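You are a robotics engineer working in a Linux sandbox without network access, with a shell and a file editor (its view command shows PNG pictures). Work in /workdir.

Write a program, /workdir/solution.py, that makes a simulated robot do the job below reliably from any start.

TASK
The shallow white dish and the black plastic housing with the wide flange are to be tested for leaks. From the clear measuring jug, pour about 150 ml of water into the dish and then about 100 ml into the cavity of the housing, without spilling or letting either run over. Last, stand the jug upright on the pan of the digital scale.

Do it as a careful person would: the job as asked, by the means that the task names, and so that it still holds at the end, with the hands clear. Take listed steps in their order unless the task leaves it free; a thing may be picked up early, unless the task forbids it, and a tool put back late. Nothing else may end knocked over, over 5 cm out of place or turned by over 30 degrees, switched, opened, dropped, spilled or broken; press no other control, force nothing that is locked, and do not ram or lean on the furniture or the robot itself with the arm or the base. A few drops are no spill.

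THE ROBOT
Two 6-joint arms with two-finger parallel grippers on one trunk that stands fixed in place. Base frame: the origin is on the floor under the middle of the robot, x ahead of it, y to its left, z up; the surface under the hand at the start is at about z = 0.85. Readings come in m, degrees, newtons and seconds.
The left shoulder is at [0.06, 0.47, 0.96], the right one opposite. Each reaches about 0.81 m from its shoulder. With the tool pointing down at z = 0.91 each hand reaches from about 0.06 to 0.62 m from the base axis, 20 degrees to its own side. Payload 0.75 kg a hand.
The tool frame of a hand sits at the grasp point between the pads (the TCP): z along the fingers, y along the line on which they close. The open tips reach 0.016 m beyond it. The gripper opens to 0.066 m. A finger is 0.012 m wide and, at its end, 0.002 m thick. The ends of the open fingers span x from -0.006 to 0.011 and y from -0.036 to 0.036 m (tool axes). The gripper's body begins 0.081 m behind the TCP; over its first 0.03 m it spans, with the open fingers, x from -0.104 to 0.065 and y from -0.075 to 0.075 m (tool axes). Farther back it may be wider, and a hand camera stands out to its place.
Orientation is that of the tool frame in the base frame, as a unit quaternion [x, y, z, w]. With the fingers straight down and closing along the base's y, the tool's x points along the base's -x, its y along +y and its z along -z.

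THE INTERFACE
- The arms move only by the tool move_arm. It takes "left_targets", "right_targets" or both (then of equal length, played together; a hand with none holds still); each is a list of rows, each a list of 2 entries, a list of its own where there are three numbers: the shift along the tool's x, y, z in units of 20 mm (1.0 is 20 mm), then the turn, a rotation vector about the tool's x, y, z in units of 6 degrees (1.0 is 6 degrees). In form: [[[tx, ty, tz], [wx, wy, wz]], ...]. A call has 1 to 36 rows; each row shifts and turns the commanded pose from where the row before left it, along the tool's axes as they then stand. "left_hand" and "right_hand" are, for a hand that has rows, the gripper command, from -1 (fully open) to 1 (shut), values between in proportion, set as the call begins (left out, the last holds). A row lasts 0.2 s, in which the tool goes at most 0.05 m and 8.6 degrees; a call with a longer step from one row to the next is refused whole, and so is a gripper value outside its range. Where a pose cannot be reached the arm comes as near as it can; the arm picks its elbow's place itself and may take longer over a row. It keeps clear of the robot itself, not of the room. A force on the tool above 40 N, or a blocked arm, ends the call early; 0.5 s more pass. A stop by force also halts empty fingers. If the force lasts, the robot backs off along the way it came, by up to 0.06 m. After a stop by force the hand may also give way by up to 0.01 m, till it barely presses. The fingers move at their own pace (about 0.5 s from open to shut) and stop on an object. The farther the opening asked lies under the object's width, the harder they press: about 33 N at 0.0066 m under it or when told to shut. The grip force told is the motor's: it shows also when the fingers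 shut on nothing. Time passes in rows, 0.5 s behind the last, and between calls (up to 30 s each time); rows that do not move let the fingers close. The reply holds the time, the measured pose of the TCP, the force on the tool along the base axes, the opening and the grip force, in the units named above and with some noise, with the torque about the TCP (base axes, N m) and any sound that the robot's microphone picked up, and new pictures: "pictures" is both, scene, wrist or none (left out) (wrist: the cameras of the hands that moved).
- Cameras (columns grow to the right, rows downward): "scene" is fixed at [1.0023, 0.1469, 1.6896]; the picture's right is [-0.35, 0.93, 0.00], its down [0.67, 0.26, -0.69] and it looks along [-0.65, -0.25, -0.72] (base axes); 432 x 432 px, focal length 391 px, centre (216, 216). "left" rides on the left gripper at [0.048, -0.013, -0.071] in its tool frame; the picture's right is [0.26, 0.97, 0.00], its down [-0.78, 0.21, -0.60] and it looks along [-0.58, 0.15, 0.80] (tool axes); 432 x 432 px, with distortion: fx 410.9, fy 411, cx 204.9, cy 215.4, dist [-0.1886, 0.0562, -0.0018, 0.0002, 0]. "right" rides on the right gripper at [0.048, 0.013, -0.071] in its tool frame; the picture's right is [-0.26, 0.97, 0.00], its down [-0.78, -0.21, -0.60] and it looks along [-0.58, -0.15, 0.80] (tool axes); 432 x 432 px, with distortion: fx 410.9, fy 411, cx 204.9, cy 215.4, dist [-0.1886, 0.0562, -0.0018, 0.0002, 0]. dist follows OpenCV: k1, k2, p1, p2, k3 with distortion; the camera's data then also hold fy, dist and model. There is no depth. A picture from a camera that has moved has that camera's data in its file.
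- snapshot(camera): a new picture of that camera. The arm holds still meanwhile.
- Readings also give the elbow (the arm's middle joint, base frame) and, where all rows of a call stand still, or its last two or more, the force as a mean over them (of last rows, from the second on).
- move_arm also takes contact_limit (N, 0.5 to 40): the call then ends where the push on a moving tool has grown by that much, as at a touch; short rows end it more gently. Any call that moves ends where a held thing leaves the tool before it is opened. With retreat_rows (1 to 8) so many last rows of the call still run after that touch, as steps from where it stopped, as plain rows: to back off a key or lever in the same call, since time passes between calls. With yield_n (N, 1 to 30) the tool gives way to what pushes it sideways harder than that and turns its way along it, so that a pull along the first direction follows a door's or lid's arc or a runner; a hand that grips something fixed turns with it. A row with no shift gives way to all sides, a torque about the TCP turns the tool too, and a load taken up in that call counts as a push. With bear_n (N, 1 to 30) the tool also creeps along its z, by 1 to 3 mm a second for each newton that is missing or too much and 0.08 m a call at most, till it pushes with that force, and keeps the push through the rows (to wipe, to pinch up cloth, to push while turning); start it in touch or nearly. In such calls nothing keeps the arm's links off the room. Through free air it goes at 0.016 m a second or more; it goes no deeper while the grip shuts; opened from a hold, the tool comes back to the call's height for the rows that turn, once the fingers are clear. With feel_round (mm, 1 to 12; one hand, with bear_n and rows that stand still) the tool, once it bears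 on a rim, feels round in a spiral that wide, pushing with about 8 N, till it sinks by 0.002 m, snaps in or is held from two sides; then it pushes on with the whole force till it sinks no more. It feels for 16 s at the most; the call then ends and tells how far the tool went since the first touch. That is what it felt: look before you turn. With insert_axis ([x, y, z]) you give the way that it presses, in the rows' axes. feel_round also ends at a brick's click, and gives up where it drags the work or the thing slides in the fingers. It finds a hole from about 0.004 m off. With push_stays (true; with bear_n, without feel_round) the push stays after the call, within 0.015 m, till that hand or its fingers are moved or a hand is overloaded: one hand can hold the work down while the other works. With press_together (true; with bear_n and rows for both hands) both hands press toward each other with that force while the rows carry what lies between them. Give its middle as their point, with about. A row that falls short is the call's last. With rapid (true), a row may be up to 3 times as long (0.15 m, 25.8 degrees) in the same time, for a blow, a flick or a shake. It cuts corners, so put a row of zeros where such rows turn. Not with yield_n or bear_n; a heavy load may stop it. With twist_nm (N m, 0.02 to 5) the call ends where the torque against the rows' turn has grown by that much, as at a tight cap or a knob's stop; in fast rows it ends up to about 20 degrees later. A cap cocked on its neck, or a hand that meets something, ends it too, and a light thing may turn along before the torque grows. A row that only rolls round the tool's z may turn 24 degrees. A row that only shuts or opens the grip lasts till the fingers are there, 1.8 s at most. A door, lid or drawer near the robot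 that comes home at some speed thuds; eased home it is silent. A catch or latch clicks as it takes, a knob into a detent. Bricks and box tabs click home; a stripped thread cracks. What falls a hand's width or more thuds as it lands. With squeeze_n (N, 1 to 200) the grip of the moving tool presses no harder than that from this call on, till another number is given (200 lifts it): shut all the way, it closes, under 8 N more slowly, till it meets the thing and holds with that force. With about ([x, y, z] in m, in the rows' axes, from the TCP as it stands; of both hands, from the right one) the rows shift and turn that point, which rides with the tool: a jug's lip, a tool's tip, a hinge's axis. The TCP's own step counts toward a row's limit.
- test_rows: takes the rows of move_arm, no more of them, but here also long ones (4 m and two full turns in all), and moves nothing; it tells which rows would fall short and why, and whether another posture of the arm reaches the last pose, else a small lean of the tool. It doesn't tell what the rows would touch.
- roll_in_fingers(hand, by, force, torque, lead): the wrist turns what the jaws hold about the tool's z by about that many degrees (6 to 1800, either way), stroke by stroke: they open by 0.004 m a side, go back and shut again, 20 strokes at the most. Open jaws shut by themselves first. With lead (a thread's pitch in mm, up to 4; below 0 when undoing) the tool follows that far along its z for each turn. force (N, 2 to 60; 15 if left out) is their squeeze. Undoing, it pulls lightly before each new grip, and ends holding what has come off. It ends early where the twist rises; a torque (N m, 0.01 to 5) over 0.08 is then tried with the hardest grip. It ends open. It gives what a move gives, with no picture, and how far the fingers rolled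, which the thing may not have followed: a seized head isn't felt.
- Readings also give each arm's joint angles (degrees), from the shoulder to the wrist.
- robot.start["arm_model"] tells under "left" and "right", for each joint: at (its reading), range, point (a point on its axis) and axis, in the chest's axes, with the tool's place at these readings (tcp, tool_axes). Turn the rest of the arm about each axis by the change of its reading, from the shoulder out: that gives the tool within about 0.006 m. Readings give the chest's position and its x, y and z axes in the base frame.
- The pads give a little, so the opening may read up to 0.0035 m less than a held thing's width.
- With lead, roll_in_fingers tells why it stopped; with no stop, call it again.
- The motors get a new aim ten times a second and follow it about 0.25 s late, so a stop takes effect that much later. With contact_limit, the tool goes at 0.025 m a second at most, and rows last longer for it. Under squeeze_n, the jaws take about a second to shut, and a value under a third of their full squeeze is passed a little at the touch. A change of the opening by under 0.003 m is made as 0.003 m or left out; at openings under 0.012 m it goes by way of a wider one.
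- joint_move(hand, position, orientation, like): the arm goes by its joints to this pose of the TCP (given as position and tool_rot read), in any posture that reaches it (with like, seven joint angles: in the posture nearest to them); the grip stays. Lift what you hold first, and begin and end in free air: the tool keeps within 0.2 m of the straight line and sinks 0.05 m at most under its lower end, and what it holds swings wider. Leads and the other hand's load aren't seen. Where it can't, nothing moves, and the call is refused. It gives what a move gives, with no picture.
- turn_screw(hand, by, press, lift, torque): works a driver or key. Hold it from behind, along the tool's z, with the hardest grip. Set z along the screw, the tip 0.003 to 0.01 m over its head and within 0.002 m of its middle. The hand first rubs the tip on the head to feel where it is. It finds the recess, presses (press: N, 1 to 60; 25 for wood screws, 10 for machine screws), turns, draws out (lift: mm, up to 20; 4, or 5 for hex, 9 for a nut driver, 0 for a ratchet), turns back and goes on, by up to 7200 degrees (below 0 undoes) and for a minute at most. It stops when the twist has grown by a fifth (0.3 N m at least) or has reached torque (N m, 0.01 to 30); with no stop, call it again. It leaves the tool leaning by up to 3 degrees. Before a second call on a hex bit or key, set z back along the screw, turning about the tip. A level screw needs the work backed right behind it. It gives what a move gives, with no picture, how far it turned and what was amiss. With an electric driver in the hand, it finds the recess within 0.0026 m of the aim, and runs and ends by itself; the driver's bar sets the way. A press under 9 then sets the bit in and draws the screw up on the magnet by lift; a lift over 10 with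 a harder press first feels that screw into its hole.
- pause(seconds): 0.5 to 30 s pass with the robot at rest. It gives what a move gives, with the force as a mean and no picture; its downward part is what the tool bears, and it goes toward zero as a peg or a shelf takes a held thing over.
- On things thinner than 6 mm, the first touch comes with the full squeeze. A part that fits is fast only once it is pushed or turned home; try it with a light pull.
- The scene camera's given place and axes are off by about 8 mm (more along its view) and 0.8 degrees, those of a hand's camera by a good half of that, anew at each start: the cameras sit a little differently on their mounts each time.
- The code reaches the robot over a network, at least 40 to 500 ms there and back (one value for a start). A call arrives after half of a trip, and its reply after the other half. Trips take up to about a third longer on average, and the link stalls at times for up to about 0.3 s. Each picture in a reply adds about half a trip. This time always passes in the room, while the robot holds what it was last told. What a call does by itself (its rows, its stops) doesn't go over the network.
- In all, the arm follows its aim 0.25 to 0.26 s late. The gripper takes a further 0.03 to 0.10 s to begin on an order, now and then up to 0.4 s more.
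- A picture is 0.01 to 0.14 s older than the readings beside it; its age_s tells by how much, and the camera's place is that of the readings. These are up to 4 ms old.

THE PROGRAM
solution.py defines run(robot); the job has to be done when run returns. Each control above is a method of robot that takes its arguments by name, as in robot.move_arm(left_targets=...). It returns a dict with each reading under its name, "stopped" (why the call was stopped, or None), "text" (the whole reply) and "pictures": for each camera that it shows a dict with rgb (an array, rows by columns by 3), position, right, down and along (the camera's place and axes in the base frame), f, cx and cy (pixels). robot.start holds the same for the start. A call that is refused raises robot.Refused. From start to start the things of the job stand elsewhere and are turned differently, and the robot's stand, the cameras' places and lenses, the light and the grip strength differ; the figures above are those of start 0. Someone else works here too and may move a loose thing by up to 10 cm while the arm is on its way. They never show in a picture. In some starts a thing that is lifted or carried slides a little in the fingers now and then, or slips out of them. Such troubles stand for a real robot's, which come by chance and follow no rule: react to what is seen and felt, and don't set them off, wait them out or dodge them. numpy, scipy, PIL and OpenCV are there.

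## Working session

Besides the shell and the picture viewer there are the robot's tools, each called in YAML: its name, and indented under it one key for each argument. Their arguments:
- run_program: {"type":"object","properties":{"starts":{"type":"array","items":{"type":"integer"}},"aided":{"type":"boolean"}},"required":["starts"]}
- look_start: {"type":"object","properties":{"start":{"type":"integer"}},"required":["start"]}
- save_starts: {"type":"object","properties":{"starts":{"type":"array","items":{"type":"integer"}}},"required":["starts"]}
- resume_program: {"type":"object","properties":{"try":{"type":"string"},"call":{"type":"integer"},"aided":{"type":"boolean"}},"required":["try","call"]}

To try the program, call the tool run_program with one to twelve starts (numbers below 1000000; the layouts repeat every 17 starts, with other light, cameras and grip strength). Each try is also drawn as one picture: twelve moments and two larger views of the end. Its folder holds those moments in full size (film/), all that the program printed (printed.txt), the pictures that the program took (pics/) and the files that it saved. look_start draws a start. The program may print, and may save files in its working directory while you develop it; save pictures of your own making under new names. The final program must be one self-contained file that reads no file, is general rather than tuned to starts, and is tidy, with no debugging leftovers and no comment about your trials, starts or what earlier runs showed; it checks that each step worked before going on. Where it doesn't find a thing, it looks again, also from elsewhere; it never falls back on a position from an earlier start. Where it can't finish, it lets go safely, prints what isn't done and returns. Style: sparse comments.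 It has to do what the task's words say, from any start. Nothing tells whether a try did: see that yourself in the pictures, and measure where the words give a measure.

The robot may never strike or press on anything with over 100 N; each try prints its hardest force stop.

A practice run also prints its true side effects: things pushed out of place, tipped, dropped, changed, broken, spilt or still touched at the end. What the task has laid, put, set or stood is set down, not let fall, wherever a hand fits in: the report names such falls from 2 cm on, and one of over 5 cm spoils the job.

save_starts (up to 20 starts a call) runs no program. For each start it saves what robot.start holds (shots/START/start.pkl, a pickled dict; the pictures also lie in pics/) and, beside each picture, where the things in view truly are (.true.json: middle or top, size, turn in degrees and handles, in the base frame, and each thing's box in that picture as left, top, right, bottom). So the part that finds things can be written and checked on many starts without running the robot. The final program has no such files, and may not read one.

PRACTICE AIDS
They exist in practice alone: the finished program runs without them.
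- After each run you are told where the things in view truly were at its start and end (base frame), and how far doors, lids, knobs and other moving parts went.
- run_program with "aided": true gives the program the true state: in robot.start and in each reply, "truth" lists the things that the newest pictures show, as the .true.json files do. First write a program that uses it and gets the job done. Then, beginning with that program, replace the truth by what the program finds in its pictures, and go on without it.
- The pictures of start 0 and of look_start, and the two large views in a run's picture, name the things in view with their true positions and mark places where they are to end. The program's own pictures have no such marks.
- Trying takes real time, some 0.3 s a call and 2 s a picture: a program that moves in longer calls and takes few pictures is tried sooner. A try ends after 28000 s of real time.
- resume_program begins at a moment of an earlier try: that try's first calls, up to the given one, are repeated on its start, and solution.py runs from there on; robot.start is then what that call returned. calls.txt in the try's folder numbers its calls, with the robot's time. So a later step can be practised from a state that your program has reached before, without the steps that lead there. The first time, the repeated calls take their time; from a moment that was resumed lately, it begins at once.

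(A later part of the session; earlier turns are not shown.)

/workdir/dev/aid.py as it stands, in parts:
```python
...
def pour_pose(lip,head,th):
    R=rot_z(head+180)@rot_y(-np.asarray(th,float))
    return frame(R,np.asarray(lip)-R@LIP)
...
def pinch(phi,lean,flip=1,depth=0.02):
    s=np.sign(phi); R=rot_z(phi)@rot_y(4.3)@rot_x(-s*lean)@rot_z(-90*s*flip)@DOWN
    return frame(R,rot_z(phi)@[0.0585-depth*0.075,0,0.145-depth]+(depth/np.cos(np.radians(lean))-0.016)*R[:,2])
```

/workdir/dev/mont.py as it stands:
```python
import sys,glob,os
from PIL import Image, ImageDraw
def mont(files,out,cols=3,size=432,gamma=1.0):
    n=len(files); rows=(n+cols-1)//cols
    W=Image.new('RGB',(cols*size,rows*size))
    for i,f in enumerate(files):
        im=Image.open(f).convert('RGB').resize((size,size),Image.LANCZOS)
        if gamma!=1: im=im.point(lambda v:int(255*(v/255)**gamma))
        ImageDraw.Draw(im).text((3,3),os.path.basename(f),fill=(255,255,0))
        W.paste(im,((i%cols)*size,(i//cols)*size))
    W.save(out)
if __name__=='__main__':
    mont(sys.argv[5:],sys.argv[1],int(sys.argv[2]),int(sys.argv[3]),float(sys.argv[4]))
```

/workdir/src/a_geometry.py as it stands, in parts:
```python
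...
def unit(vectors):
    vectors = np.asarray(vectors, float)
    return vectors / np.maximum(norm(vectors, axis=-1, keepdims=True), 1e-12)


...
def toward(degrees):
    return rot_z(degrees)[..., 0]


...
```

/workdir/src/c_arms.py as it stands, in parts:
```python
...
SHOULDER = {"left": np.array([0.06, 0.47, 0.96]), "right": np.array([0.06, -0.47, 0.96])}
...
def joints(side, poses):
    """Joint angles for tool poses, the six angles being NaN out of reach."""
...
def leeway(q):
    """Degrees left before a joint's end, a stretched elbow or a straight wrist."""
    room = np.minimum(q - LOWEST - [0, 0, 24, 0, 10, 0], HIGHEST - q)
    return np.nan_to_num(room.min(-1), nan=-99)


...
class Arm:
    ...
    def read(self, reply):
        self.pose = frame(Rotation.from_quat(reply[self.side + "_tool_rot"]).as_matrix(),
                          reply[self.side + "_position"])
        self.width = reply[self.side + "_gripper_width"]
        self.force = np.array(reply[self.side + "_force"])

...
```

run_program:
  starts: [5]
  aided: true

```text
start 5: the program ran to its end; ended at 321 s after 144 calls; force stops 0; side effects: none; picture: runs/006_start5/film.png
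truly, at the start (base frame, m): measuring jug middle [0.364, -0.318, 0.922], turned -81.0 degrees; weighing dish middle [0.57, -0.125, 0.861], turned -17.0 degrees; plastic housing middle [0.37, 0.298, 0.9], turned -46.0 degrees; digital scale pan top [0.325, -0.029, 0.868], turned 0.0 degrees; digital scale tare button middle [0.38, -0.133, 0.869], slid to -0.0 (shut 0.0, open 0.002); digital scale middle [0.325, -0.047, 0.859], turned 0.0 degrees
truly, at the end (base frame, m): measuring jug middle [0.355, -0.303, 0.922], turned -53.0 degrees; weighing dish middle [0.57, -0.125, 0.861], turned -17.0 degrees; plastic housing middle [0.37, 0.298, 0.9], turned -46.0 degrees; digital scale pan top [0.325, -0.029, 0.868], turned 0.0 degrees; digital scale tare button middle [0.38, -0.133, 0.869], slid to -0.0 (shut 0.0, open 0.002); digital scale middle [0.325, -0.047, 0.859], turned 0.0 degrees
truly, parts that move: digital scale tare button slides from 0 (shut) to 2 (open) mm: -0 at the start, -0 to -0 on the way, -0 at the end; last chain link turns from -4 (shut) to 46 (open) degrees: -0 at the start, -0 to -0 on the way, -0 at the end; twelfth chain link turns from -4 (shut) to 46 (open) degrees: -0 at the start, -0 to -0 on the way, -0 at the end; eleventh chain link turns from -4 (shut) to 46 (open) degrees: -0 at the start, -0 to -0 on the way, -0 at the end; tenth chain link turns from -4 (shut) to 46 (open) degrees: 0 at the start, 0 to 0 on the way, 0 at the end
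[-0. -1.  0.] q [ 18.6141   0.3833 109.1997   0.      70.417   -4.3859]
at c [0.362, -0.302, 0.922] yaw -67.0 tilt 0 h [ 0.031 -0.074  0.008] | nominal c [ 0.361 -0.302  0.921] yaw -66 tilt 0.3 w 0.0655 0.1 t 227.9
shut c [0.362, -0.301, 0.923] yaw -67.0 tilt 0 h [ 0.031 -0.075  0.007] | nominal c [ 0.362 -0.302  0.921] yaw -67 tilt 0.0 w 0.0489 24.2 t 231.6
lifted c [0.353, -0.306, 0.976] yaw -62.0 tilt 7 h [ 0.038 -0.07   0.011] | nominal c [ 0.361 -0.301  0.98 ] yaw -67 tilt 2.3 w 0.0479 21.7 t 236.6
tilt c [0.348, -0.3, 0.997] yaw -55.0 tilt 57 h [ 0.024 -0.031  0.071] | nominal c [ 0.357 -0.292  1.002] yaw -67 tilt 54.8 w 0.0475 20.5 t 244.3
wait c [0.348, -0.299, 0.997] yaw -55.0 tilt 57 h [ 0.024 -0.031  0.071] | nominal c [ 0.357 -0.291  1.002] yaw -66 tilt 54.9 w 0.0475 21.0 t 251.2
back c [0.357, -0.304, 0.982] yaw -61.0 tilt 5 h [ 0.039 -0.069  0.011] | nominal c [ 0.364 -0.3    0.986] yaw -67 tilt 1.1 w 0.0475 21.1 t 259.1
down c [0.358, -0.302, 0.923] yaw -60.0 tilt 0 h [ 0.04  -0.07   0.008] | nominal c [ 0.364 -0.3    0.926] yaw -67 tilt 1.0 w 0.0475 20.9 t 263.8
free c [0.358, -0.303, 0.922] yaw -60.0 tilt 0 h [ 0.04  -0.069  0.008] | nominal c [ 0.363 -0.299  1.035] yaw -67 tilt 1.5 w 0.0659 0.1 t 269.4
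== span 12 x_tool [-0. -1.  0.] q [ 18.842    1.0087 108.4336   0.      70.5578 -11.158 ]
at c [0.358, -0.303, 0.922] yaw -60.0 tilt 0 h [ 0.04  -0.069  0.008] | nominal c [ 0.357 -0.302  0.922] yaw -60 tilt 0.2 w 0.0659 0.1 t 279.1
shut c [0.357, -0.302, 0.922] yaw -60.0 tilt 0 h [ 0.041 -0.07   0.008] | nominal c [ 0.357 -0.303  0.919] yaw -60 tilt 0.2 w 0.0493 12.5 t 283.6
lifted c [0.354, -0.307, 0.975] yaw -55.0 tilt 5 h [ 0.045 -0.065  0.013] | nominal c [ 0.357 -0.302  0.979] yaw -60 tilt 2.2 w 0.0483 12.9 t 288.6
tilt c [0.348, -0.302, 0.997] yaw -48.0 tilt 58 h [ 0.026 -0.027  0.072] | nominal c [ 0.353 -0.291  1.004] yaw -60 tilt 54.4 w 0.0477 10.7 t 296.1
wait c [0.347, -0.302, 0.996] yaw -47.0 tilt 58 h [ 0.027 -0.027  0.072] | nominal c [ 0.353 -0.292  1.003] yaw -60 tilt 54.6 w 0.0477 11.1 t 303.0
back c [0.354, -0.306, 0.985] yaw -54.0 tilt 4 h [ 0.047 -0.064  0.013] | nominal c [ 0.359 -0.302  0.993] yaw -60 tilt 0.1 w 0.0477 11.3 t 310.5
down c [0.355, -0.303, 0.923] yaw -53.0 tilt 0 h [ 0.048 -0.064  0.007] | nominal c [ 0.362 -0.3    0.928] yaw -60 tilt 1.3 w 0.0477 10.4 t 315.2
free c [0.355, -0.303, 0.922] yaw -53.0 tilt 0 h [ 0.048 -0.064  0.008] | nominal c [ 0.358 -0.301  1.035] yaw -60 tilt 1.5 w 0.0655 0.0 t 320.9
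```

```bash
cd /workdir; head -42 runs/006_start5/printed.txt; python3 dev/mont.py /tmp/m.png 3 432 0.7 $(ls runs/006_start5/pics/*.png | grep -v 000_)
```

```text
== p-32 l30 200 x_tool [-0.4907 -0.7146 -0.4986] q [ 37.1114 -19.0946 132.9836 -31.0646  51.0229  77.9004]
at c [0.364, -0.318, 0.922] yaw -81.0 tilt 0 h [ 0.012 -0.08   0.008] | nominal c [ 0.364 -0.318  0.921] yaw -81 tilt 0.4 w 0.05 0.0 t 14.0
shut c [0.357, -0.313, 0.925] yaw -68.0 tilt 3 h [ 0.03  -0.074  0.006] | nominal c [ 0.364 -0.317  0.921] yaw -81 tilt 0.5 w 0.005 24.9 t 18.0
lifted c [0.361, -0.318, 0.981] yaw -74.0 tilt 5 h [ 0.021 -0.077  0.012] | nominal c [ 0.361 -0.32   0.978] yaw -81 tilt 2.1 w 0.0032 24.5 t 22.7
tilt c [0.359, -0.309, 0.997] yaw -67.0 tilt 57 h [ 0.016 -0.035  0.071] | nominal c [ 0.36  -0.311  0.999] yaw -80 tilt 55.3 w 0.0032 24.4 t 30.5
wait c [0.359, -0.308, 0.998] yaw -67.0 tilt 57 h [ 0.016 -0.035  0.071] | nominal c [ 0.361 -0.31   1.   ] yaw -80 tilt 55.3 w 0.0032 24.4 t 37.4
back c [0.364, -0.315, 0.988] yaw -75.0 tilt 5 h [ 0.02  -0.077  0.011] | nominal c [ 0.363 -0.317  0.985] yaw -81 tilt 1.6 w 0.0032 24.9 t 45.2
down c [0.365, -0.314, 0.928] yaw -75.0 tilt 7 h [ 0.02  -0.078  0.01 ] | nominal c [ 0.365 -0.316  0.924] yaw -81 tilt 0.9 w 0.0032 25.1 t 50.0
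free c [0.364, -0.318, 0.922] yaw -86.0 tilt 0 h [ 0.006 -0.08   0.008] | nominal c [ 0.364 -0.317  1.035] yaw -81 tilt 1.0 w 0.0496 0.1 t 55.8
== p-32 l30 12 x_tool [-0.4907 -0.7146 -0.4986] q [ 39.1726 -17.9022 131.9577 -32.451   54.2819  84.9115]
at c [0.364, -0.318, 0.922] yaw -86.0 tilt 0 h [ 0.006 -0.08   0.008] | nominal c [ 0.364 -0.317  0.92 ] yaw -86 tilt 0.2 w 0.0496 0.1 t 64.7
shut c [0.353, -0.312, 0.923] yaw -67.0 tilt 0 h [ 0.031 -0.074  0.007] | nominal c [ 0.364 -0.318  0.92 ] yaw -86 tilt 0.6 w 0.0065 15.0 t 70.6
lifted c [0.354, -0.318, 0.977] yaw -71.0 tilt 8 h [ 0.026 -0.074  0.019] | nominal c [ 0.36  -0.318  0.979] yaw -86 tilt 1.9 w 0.0053 11.9 t 75.5
tilt c [0.361, -0.311, 0.994] yaw -72.0 tilt 54 h [ 0.014 -0.039  0.069] | nominal c [ 0.362 -0.31   1.   ] yaw -85 tilt 55.1 w 0.0034 12.7 t 83.1
wait c [0.36, -0.31, 0.995] yaw -72.0 tilt 55 h [ 0.015 -0.038  0.069] | nominal c [ 0.362 -0.309  1.   ] yaw -85 tilt 55.5 w 0.0034 11.8 t 90.0
back c [0.359, -0.314, 0.98] yaw -74.0 tilt 5 h [ 0.021 -0.077  0.015] | nominal c [ 0.364 -0.315  0.985] yaw -86 tilt 1.5 w 0.0044 13.1 t 97.5
down c [0.361, -0.312, 0.924] yaw -76.0 tilt 1 h [ 0.02  -0.078  0.007] | nominal c [ 0.366 -0.316  0.927] yaw -86 tilt 1.0 w 0.004 12.6 t 102.2
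free c [0.362, -0.312, 0.922] yaw -77.0 tilt 0 h [ 0.018 -0.079  0.008] | nominal c [ 0.363 -0.317  1.036] yaw -86 tilt 0.9 w 0.05 0.1 t 108.2
== p-32 l0 200 x_tool [-0.5299 -0.848   0.    ] q [ 20.9135  -8.98   118.6925   3.5672  67.5646  38.6302]
at c [0.362, -0.312, 0.922] yaw -77.0 tilt 0 h [ 0.018 -0.079  0.008] | nominal c [ 0.361 -0.313  0.919] yaw -77 tilt 0.5 w 0.05 0.1 t 121.5
shut c [0.359, -0.309, 0.923] yaw -72.0 tilt 1 h [ 0.025 -0.077  0.006] | nominal c [ 0.361 -0.313  0.918] yaw -77 tilt 0.6 w 0.0027 25.5 t 125.2
lifted c [0.359, -0.309, 0.983] yaw -72.0 tilt 2 h [ 0.025 -0.076  0.006] | nominal c [ 0.361 -0.312  0.979] yaw -77 tilt 2.4 w 0.0027 25.3 t 129.9
tilt c [0.353, -0.298, 0.997] yaw -65.0 tilt 53 h [ 0.019 -0.039  0.068] | nominal c [ 0.358 -0.302  1.001] yaw -75 tilt 54.9 w 0.0027 25.3 t 137.7
wait c [0.353, -0.297, 0.997] yaw -65.0 tilt 53 h [ 0.019 -0.039  0.068] | nominal c [ 0.359 -0.302  1.001] yaw -75 tilt 55.0 w 0.0027 25.1 t 144.6
back c [0.361, -0.307, 0.988] yaw -72.0 tilt 1 h [ 0.026 -0.076  0.006] | nominal c [ 0.363 -0.311  0.984] yaw -77 tilt 1.6 w 0.0027 24.4 t 152.5
down c [0.361, -0.308, 0.924] yaw -72.0 tilt 1 h [ 0.025 -0.076  0.007] | nominal c [ 0.363 -0.311  0.92 ] yaw -77 tilt 0.1 w 0.0027 24.9 t 157.2
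free c [0.362, -0.305, 0.922] yaw -72.0 tilt 0 h [ 0.025 -0.077  0.008] | nominal c [ 0.362 -0.31   1.036] yaw -77 tilt 1.3 w 0.0502 0.1 t 162.8
== p-32 l0 12 x_tool [-0.5299 -0.848   0.    ] q [ 21.4629  -7.8477 117.4983   3.7794  67.8951  34.1153]
at c [0.362, -0.305, 0.922] yaw -72.0 tilt 0 h [ 0.025 -0.077  0.008] | nominal c [ 0.362 -0.304  0.921] yaw -72 tilt 0.2 w 0.0502 0.0 t 171.8
shut c [0.359, -0.299, 0.923] yaw -67.0 tilt 1 h [ 0.032 -0.074  0.006] | nominal c [ 0.362 -0.303  0.918] yaw -72 tilt 0.4 w 0.0029 12.4 t 177.7
lifted c [0.359, -0.302, 0.983] yaw -67.0 tilt 1 h [ 0.031 -0.074  0.008] | nominal c [ 0.361 -0.305  0.98 ] yaw -72 tilt 2.1 w 0.0032 13.5 t 182.6
tilt c [0.351, -0.29, 0.998] yaw -60.0 tilt 53 h [ 0.023 -0.037  0.067] | nominal c [ 0.357 -0.295  1.001] yaw -70 tilt 54.8 w 0.0027 12.6 t 190.1
wait c [0.351, -0.29, 0.998] yaw -60.0 tilt 53 h [ 0.023 -0.037  0.068] | nominal c [ 0.357 -0.294  1.002] yaw -70 tilt 54.9 w 0.0027 12.7 t 197.0
back c [0.361, -0.301, 0.987] yaw -67.0 tilt 2 h [ 0.032 -0.074  0.008] | nominal c [ 0.363 -0.304  0.984] yaw -72 tilt 1.7 w 0.0032 13.2 t 204.5
down c [0.361, -0.301, 0.923] yaw -67.0 tilt 1 h [ 0.031 -0.074  0.008] | nominal c [ 0.363 -0.304  0.92 ] yaw -72 tilt 0.1 w 0.0032 13.1 t 209.3
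free c [0.362, -0.302, 0.922] yaw -67.0 tilt 0 h [ 0.031 -0.074  0.008] | nominal c [ 0.363 -0.302  1.034] yaw -72 tilt 1.4 w 0.0496 0.0 t 214.9
== span 200 x_tool [-0. -1.  0.] q [ 18.6141   0.3833 109.1997   0.      70.417   -4.3859]
at c [0.362, -0.302, 0.922] yaw -67.0 tilt 0 h [ 0.031 -0.074  0.008] | nominal c [ 0.361 -0.302  0.921] yaw -66 tilt 0.3 w 0.0655 0.1 t 227.9
shut c [0.362, -0.301, 0.923] yaw -67.0 tilt 0 h [ 0.031 -0.075  0.007] | nominal c [ 0.362 -0.302  0.921] yaw -67 tilt 0.0 w 0.0489 24.2 t 231.6
lifted c [0.353, -0.306, 0.976] yaw -62.0 tilt 7 h [ 0.038 -0.07   0.011] | nominal c [ 0.361 -0.301  0.98 ] yaw -67 tilt 2.3 w 0.0479 21.7 t 236.6
tilt c [0.348, -0.3, 0.997] yaw -55.0 tilt 57 h [ 0.024 -0.031  0.071] | nominal c [ 0.357 -0.292  1.002] yaw -67 tilt 54.8 w 0.0475 20.5 t 244.3
wait c [0.348, -0.299, 0.997] yaw -55.0 tilt 57 h [ 0.024 -0.031  0.071] | nominal c [ 0.357 -0.291  1.002] yaw -66 tilt 54.9 w 0.0475 21.0 t 251.2
```

View /tmp/m.png

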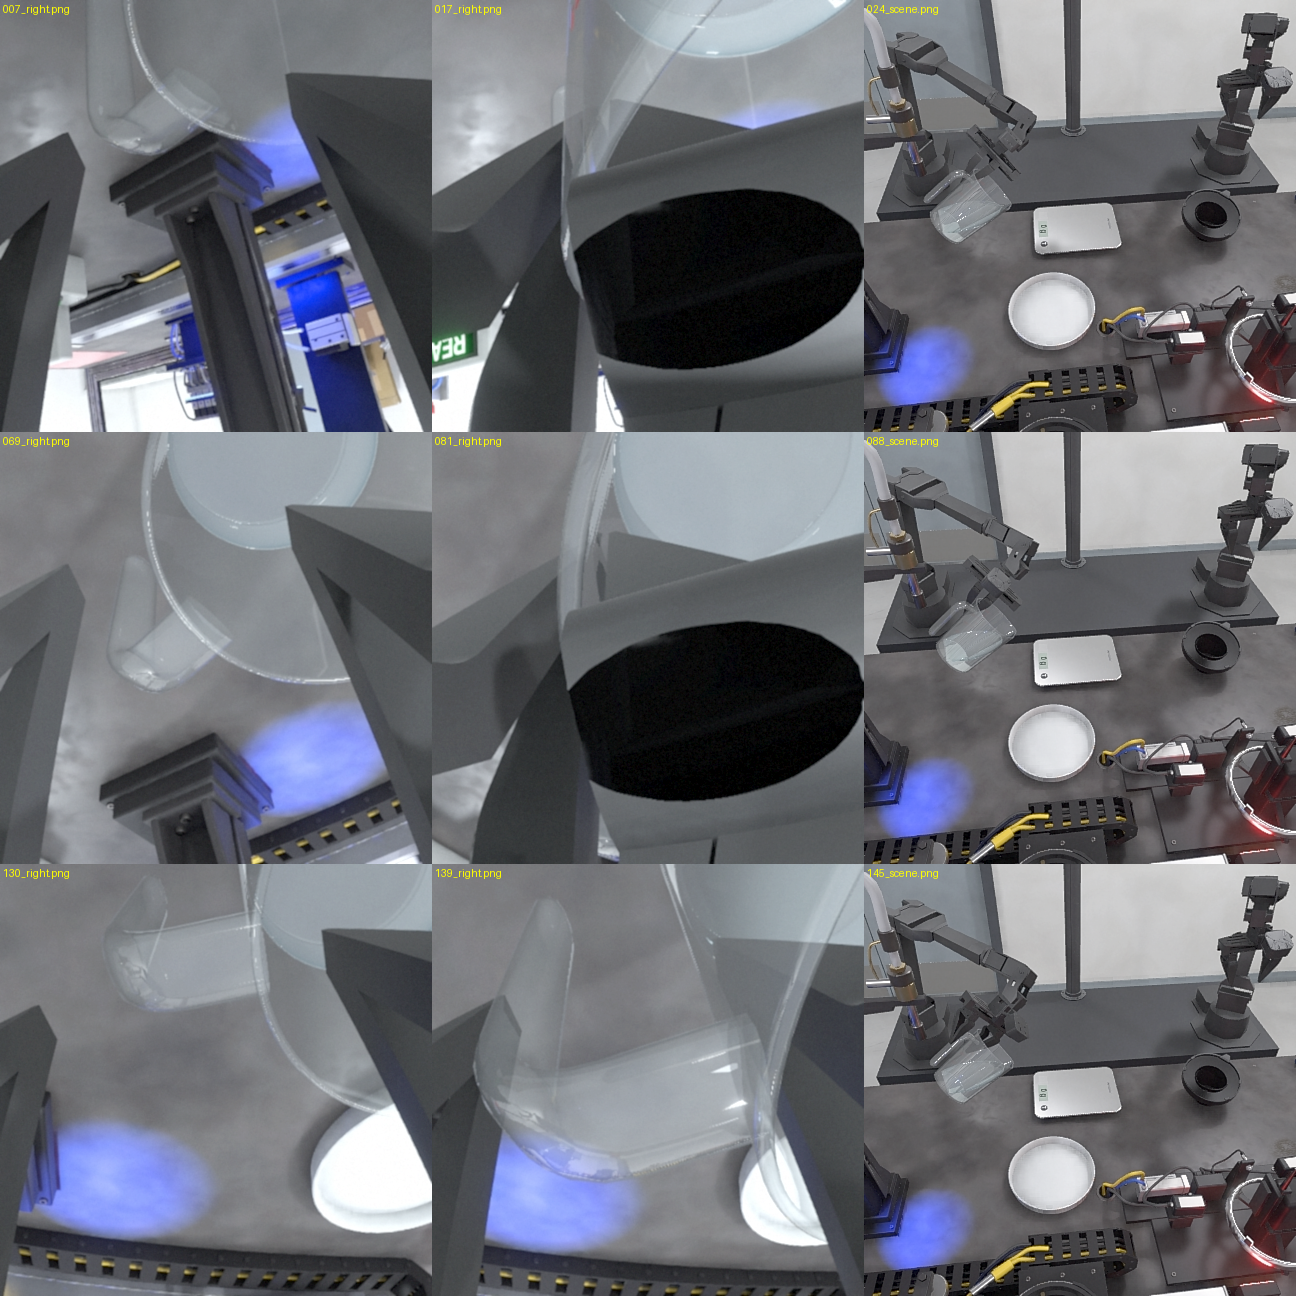

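```bash
cd /workdir; cat > /tmp/p.py <<'E'
for f in ('src/a_geometry.py','src/c_arms.py','dev/aid.py'): exec(open('/workdir/'+f).read())
def cap(th,n=60):
    z=(np.arange(n)+.5)/n*0.141+0.003; r=0.0487+0.068*(z-0.003)
    x=-0.0695+(0.144-z)/np.tan(np.radians(th)); u=np.clip(-x/r,-1,1)
    return np.sum(r*r*(np.arccos(u)-u*np.sqrt(1-u*u)))*0.141/n*1e6
print([(t,round(cap(t))) for t in range(50,90,3)])
for name,h,c,zf in (('dish10','right',[0.62,-0.129],0.872),('dish15','right',[0.581,-0.032],0.872),('dish5','right',[0.57,-0.125],0.872),('h11','left',[0.458,0.076],0.95),('h9','left',[0.346,0.32],0.95)):
  print(name)
  for phi,lean in ((-32,0),(-50,0),(-32,15),(-45,15),(-32,30),(32,0),(32,15),(32,30)):
        out=[]
        for head in range(0,360,15):
            th=np.arange(57,86,2.); 
            lip=np.r_[c,0]+(0.02*unit(np.r_[SHOULDER[h][:2]-c,0]) if h=='right' else -0.012*toward(head))+np.c_[0*th,0*th,zf+0.02+np.maximum(0.144*np.cos(np.radians(th))-0.02*np.sin(np.radians(th)),0.005)*(1 if h=='right' else 0.5)]
            q=joints(h,pour_pose(lip,head,th)@pinch(phi,lean)); m=leeway(q).min()
            if m>0 and np.abs(np.diff(q,axis=0)).max()<30: out.append(f'{head}:{m:.0f}')
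        print('  ',phi,lean,' '.join(out))
E
python3 /tmp/p.py
```

```text
[(50, 492), (53, 418), (56, 347), (59, 281), (62, 219), (65, 164), (68, 116), (71, 74), (74, 40), (77, 15), (80, 2), (83, 0), (86, 0), (89, 0)]
dish10
   -32 0 165:11 180:15 195:3
   -50 0 135:5 150:19 165:25 180:19 195:0
   -32 15 120:12 135:24 150:31 165:22 180:4
   -45 15 120:12 135:23 150:30 165:23 180:5 225:0
   -32 30 105:8 120:21 135:29 150:23 165:4
   32 0 225:0 240:15 255:12 270:2
   32 15 240:1 255:19 270:32 285:25 300:15
   32 30 255:1 270:19 285:30 300:23 315:11
dish15
   -32 0 
   -50 0 165:3 180:10 195:10
   -32 15 150:16 165:23 180:15
   -45 15 135:7 150:22 165:28 180:16
   -32 30 120:7 135:20 150:27 165:16
   32 0 
   32 15 255:9 270:24 285:19 300:5
   32 30 270:9 285:28 300:22 315:12
dish5
   -32 0 135:16 150:26 165:32 180:24 195:6
   -50 0 120:14 135:26 150:34 165:38 180:21 195:3 240:13
   -32 15 120:21 135:30 150:37 165:24 180:6
   -45 15 105:5 120:20 135:29 150:36 165:24 180:7 240:6
   -32 30 105:17 120:27 135:34 150:26 165:8
   32 0 180:2 240:14 255:32 270:30 285:22 300:10
   32 15 255:14 270:32 285:34 300:26 315:15
   32 30 270:16 285:34 300:31 315:23 330:11
h11
   -32 0 45:18 60:27 75:33 90:36 105:21 120:2 165:11 180:2
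   -50 0 30:8 45:24 60:37 75:42 90:36 105:17 150:14 165:18
   -32 15 30:19 45:34 60:44 75:38 90:20 105:2 165:8
   -45 15 15:2 30:16 45:31 60:44 75:38 90:21 105:2 150:4 165:16
   -32 30 15:14 30:28 45:42 60:39 75:20 90:2
   32 0 90:1 105:11 150:1 165:20 180:36 195:33 210:27 225:18
   32 15 105:9 165:1 180:19 195:37 210:45 225:34 240:19
   32 30 180:1 195:20 210:38 225:43 240:29 255:15
h9
   -32 0 45:5 60:16 75:28 90:42 105:38 120:25 135:4
   -50 0 45:6 60:16 75:28 90:40 105:34 120:20 165:8 180:12 195:14 210:15 225:15 240:15 255:8
   -32 15 45:10 60:21 75:34 90:34 105:21 120:1
   -45 15 45:7 60:18 75:30 90:31 105:22 120:1 195:3 210:6 225:8 240:7
   -32 30 30:4 45:14 60:26 75:31 90:24
   32 0 180:19 195:37 210:43 225:32 240:20 255:9
   32 15 195:15 210:32 225:38 240:25 255:13 270:3
   32 30 210:16 225:29 240:29 255:18 270:7
```

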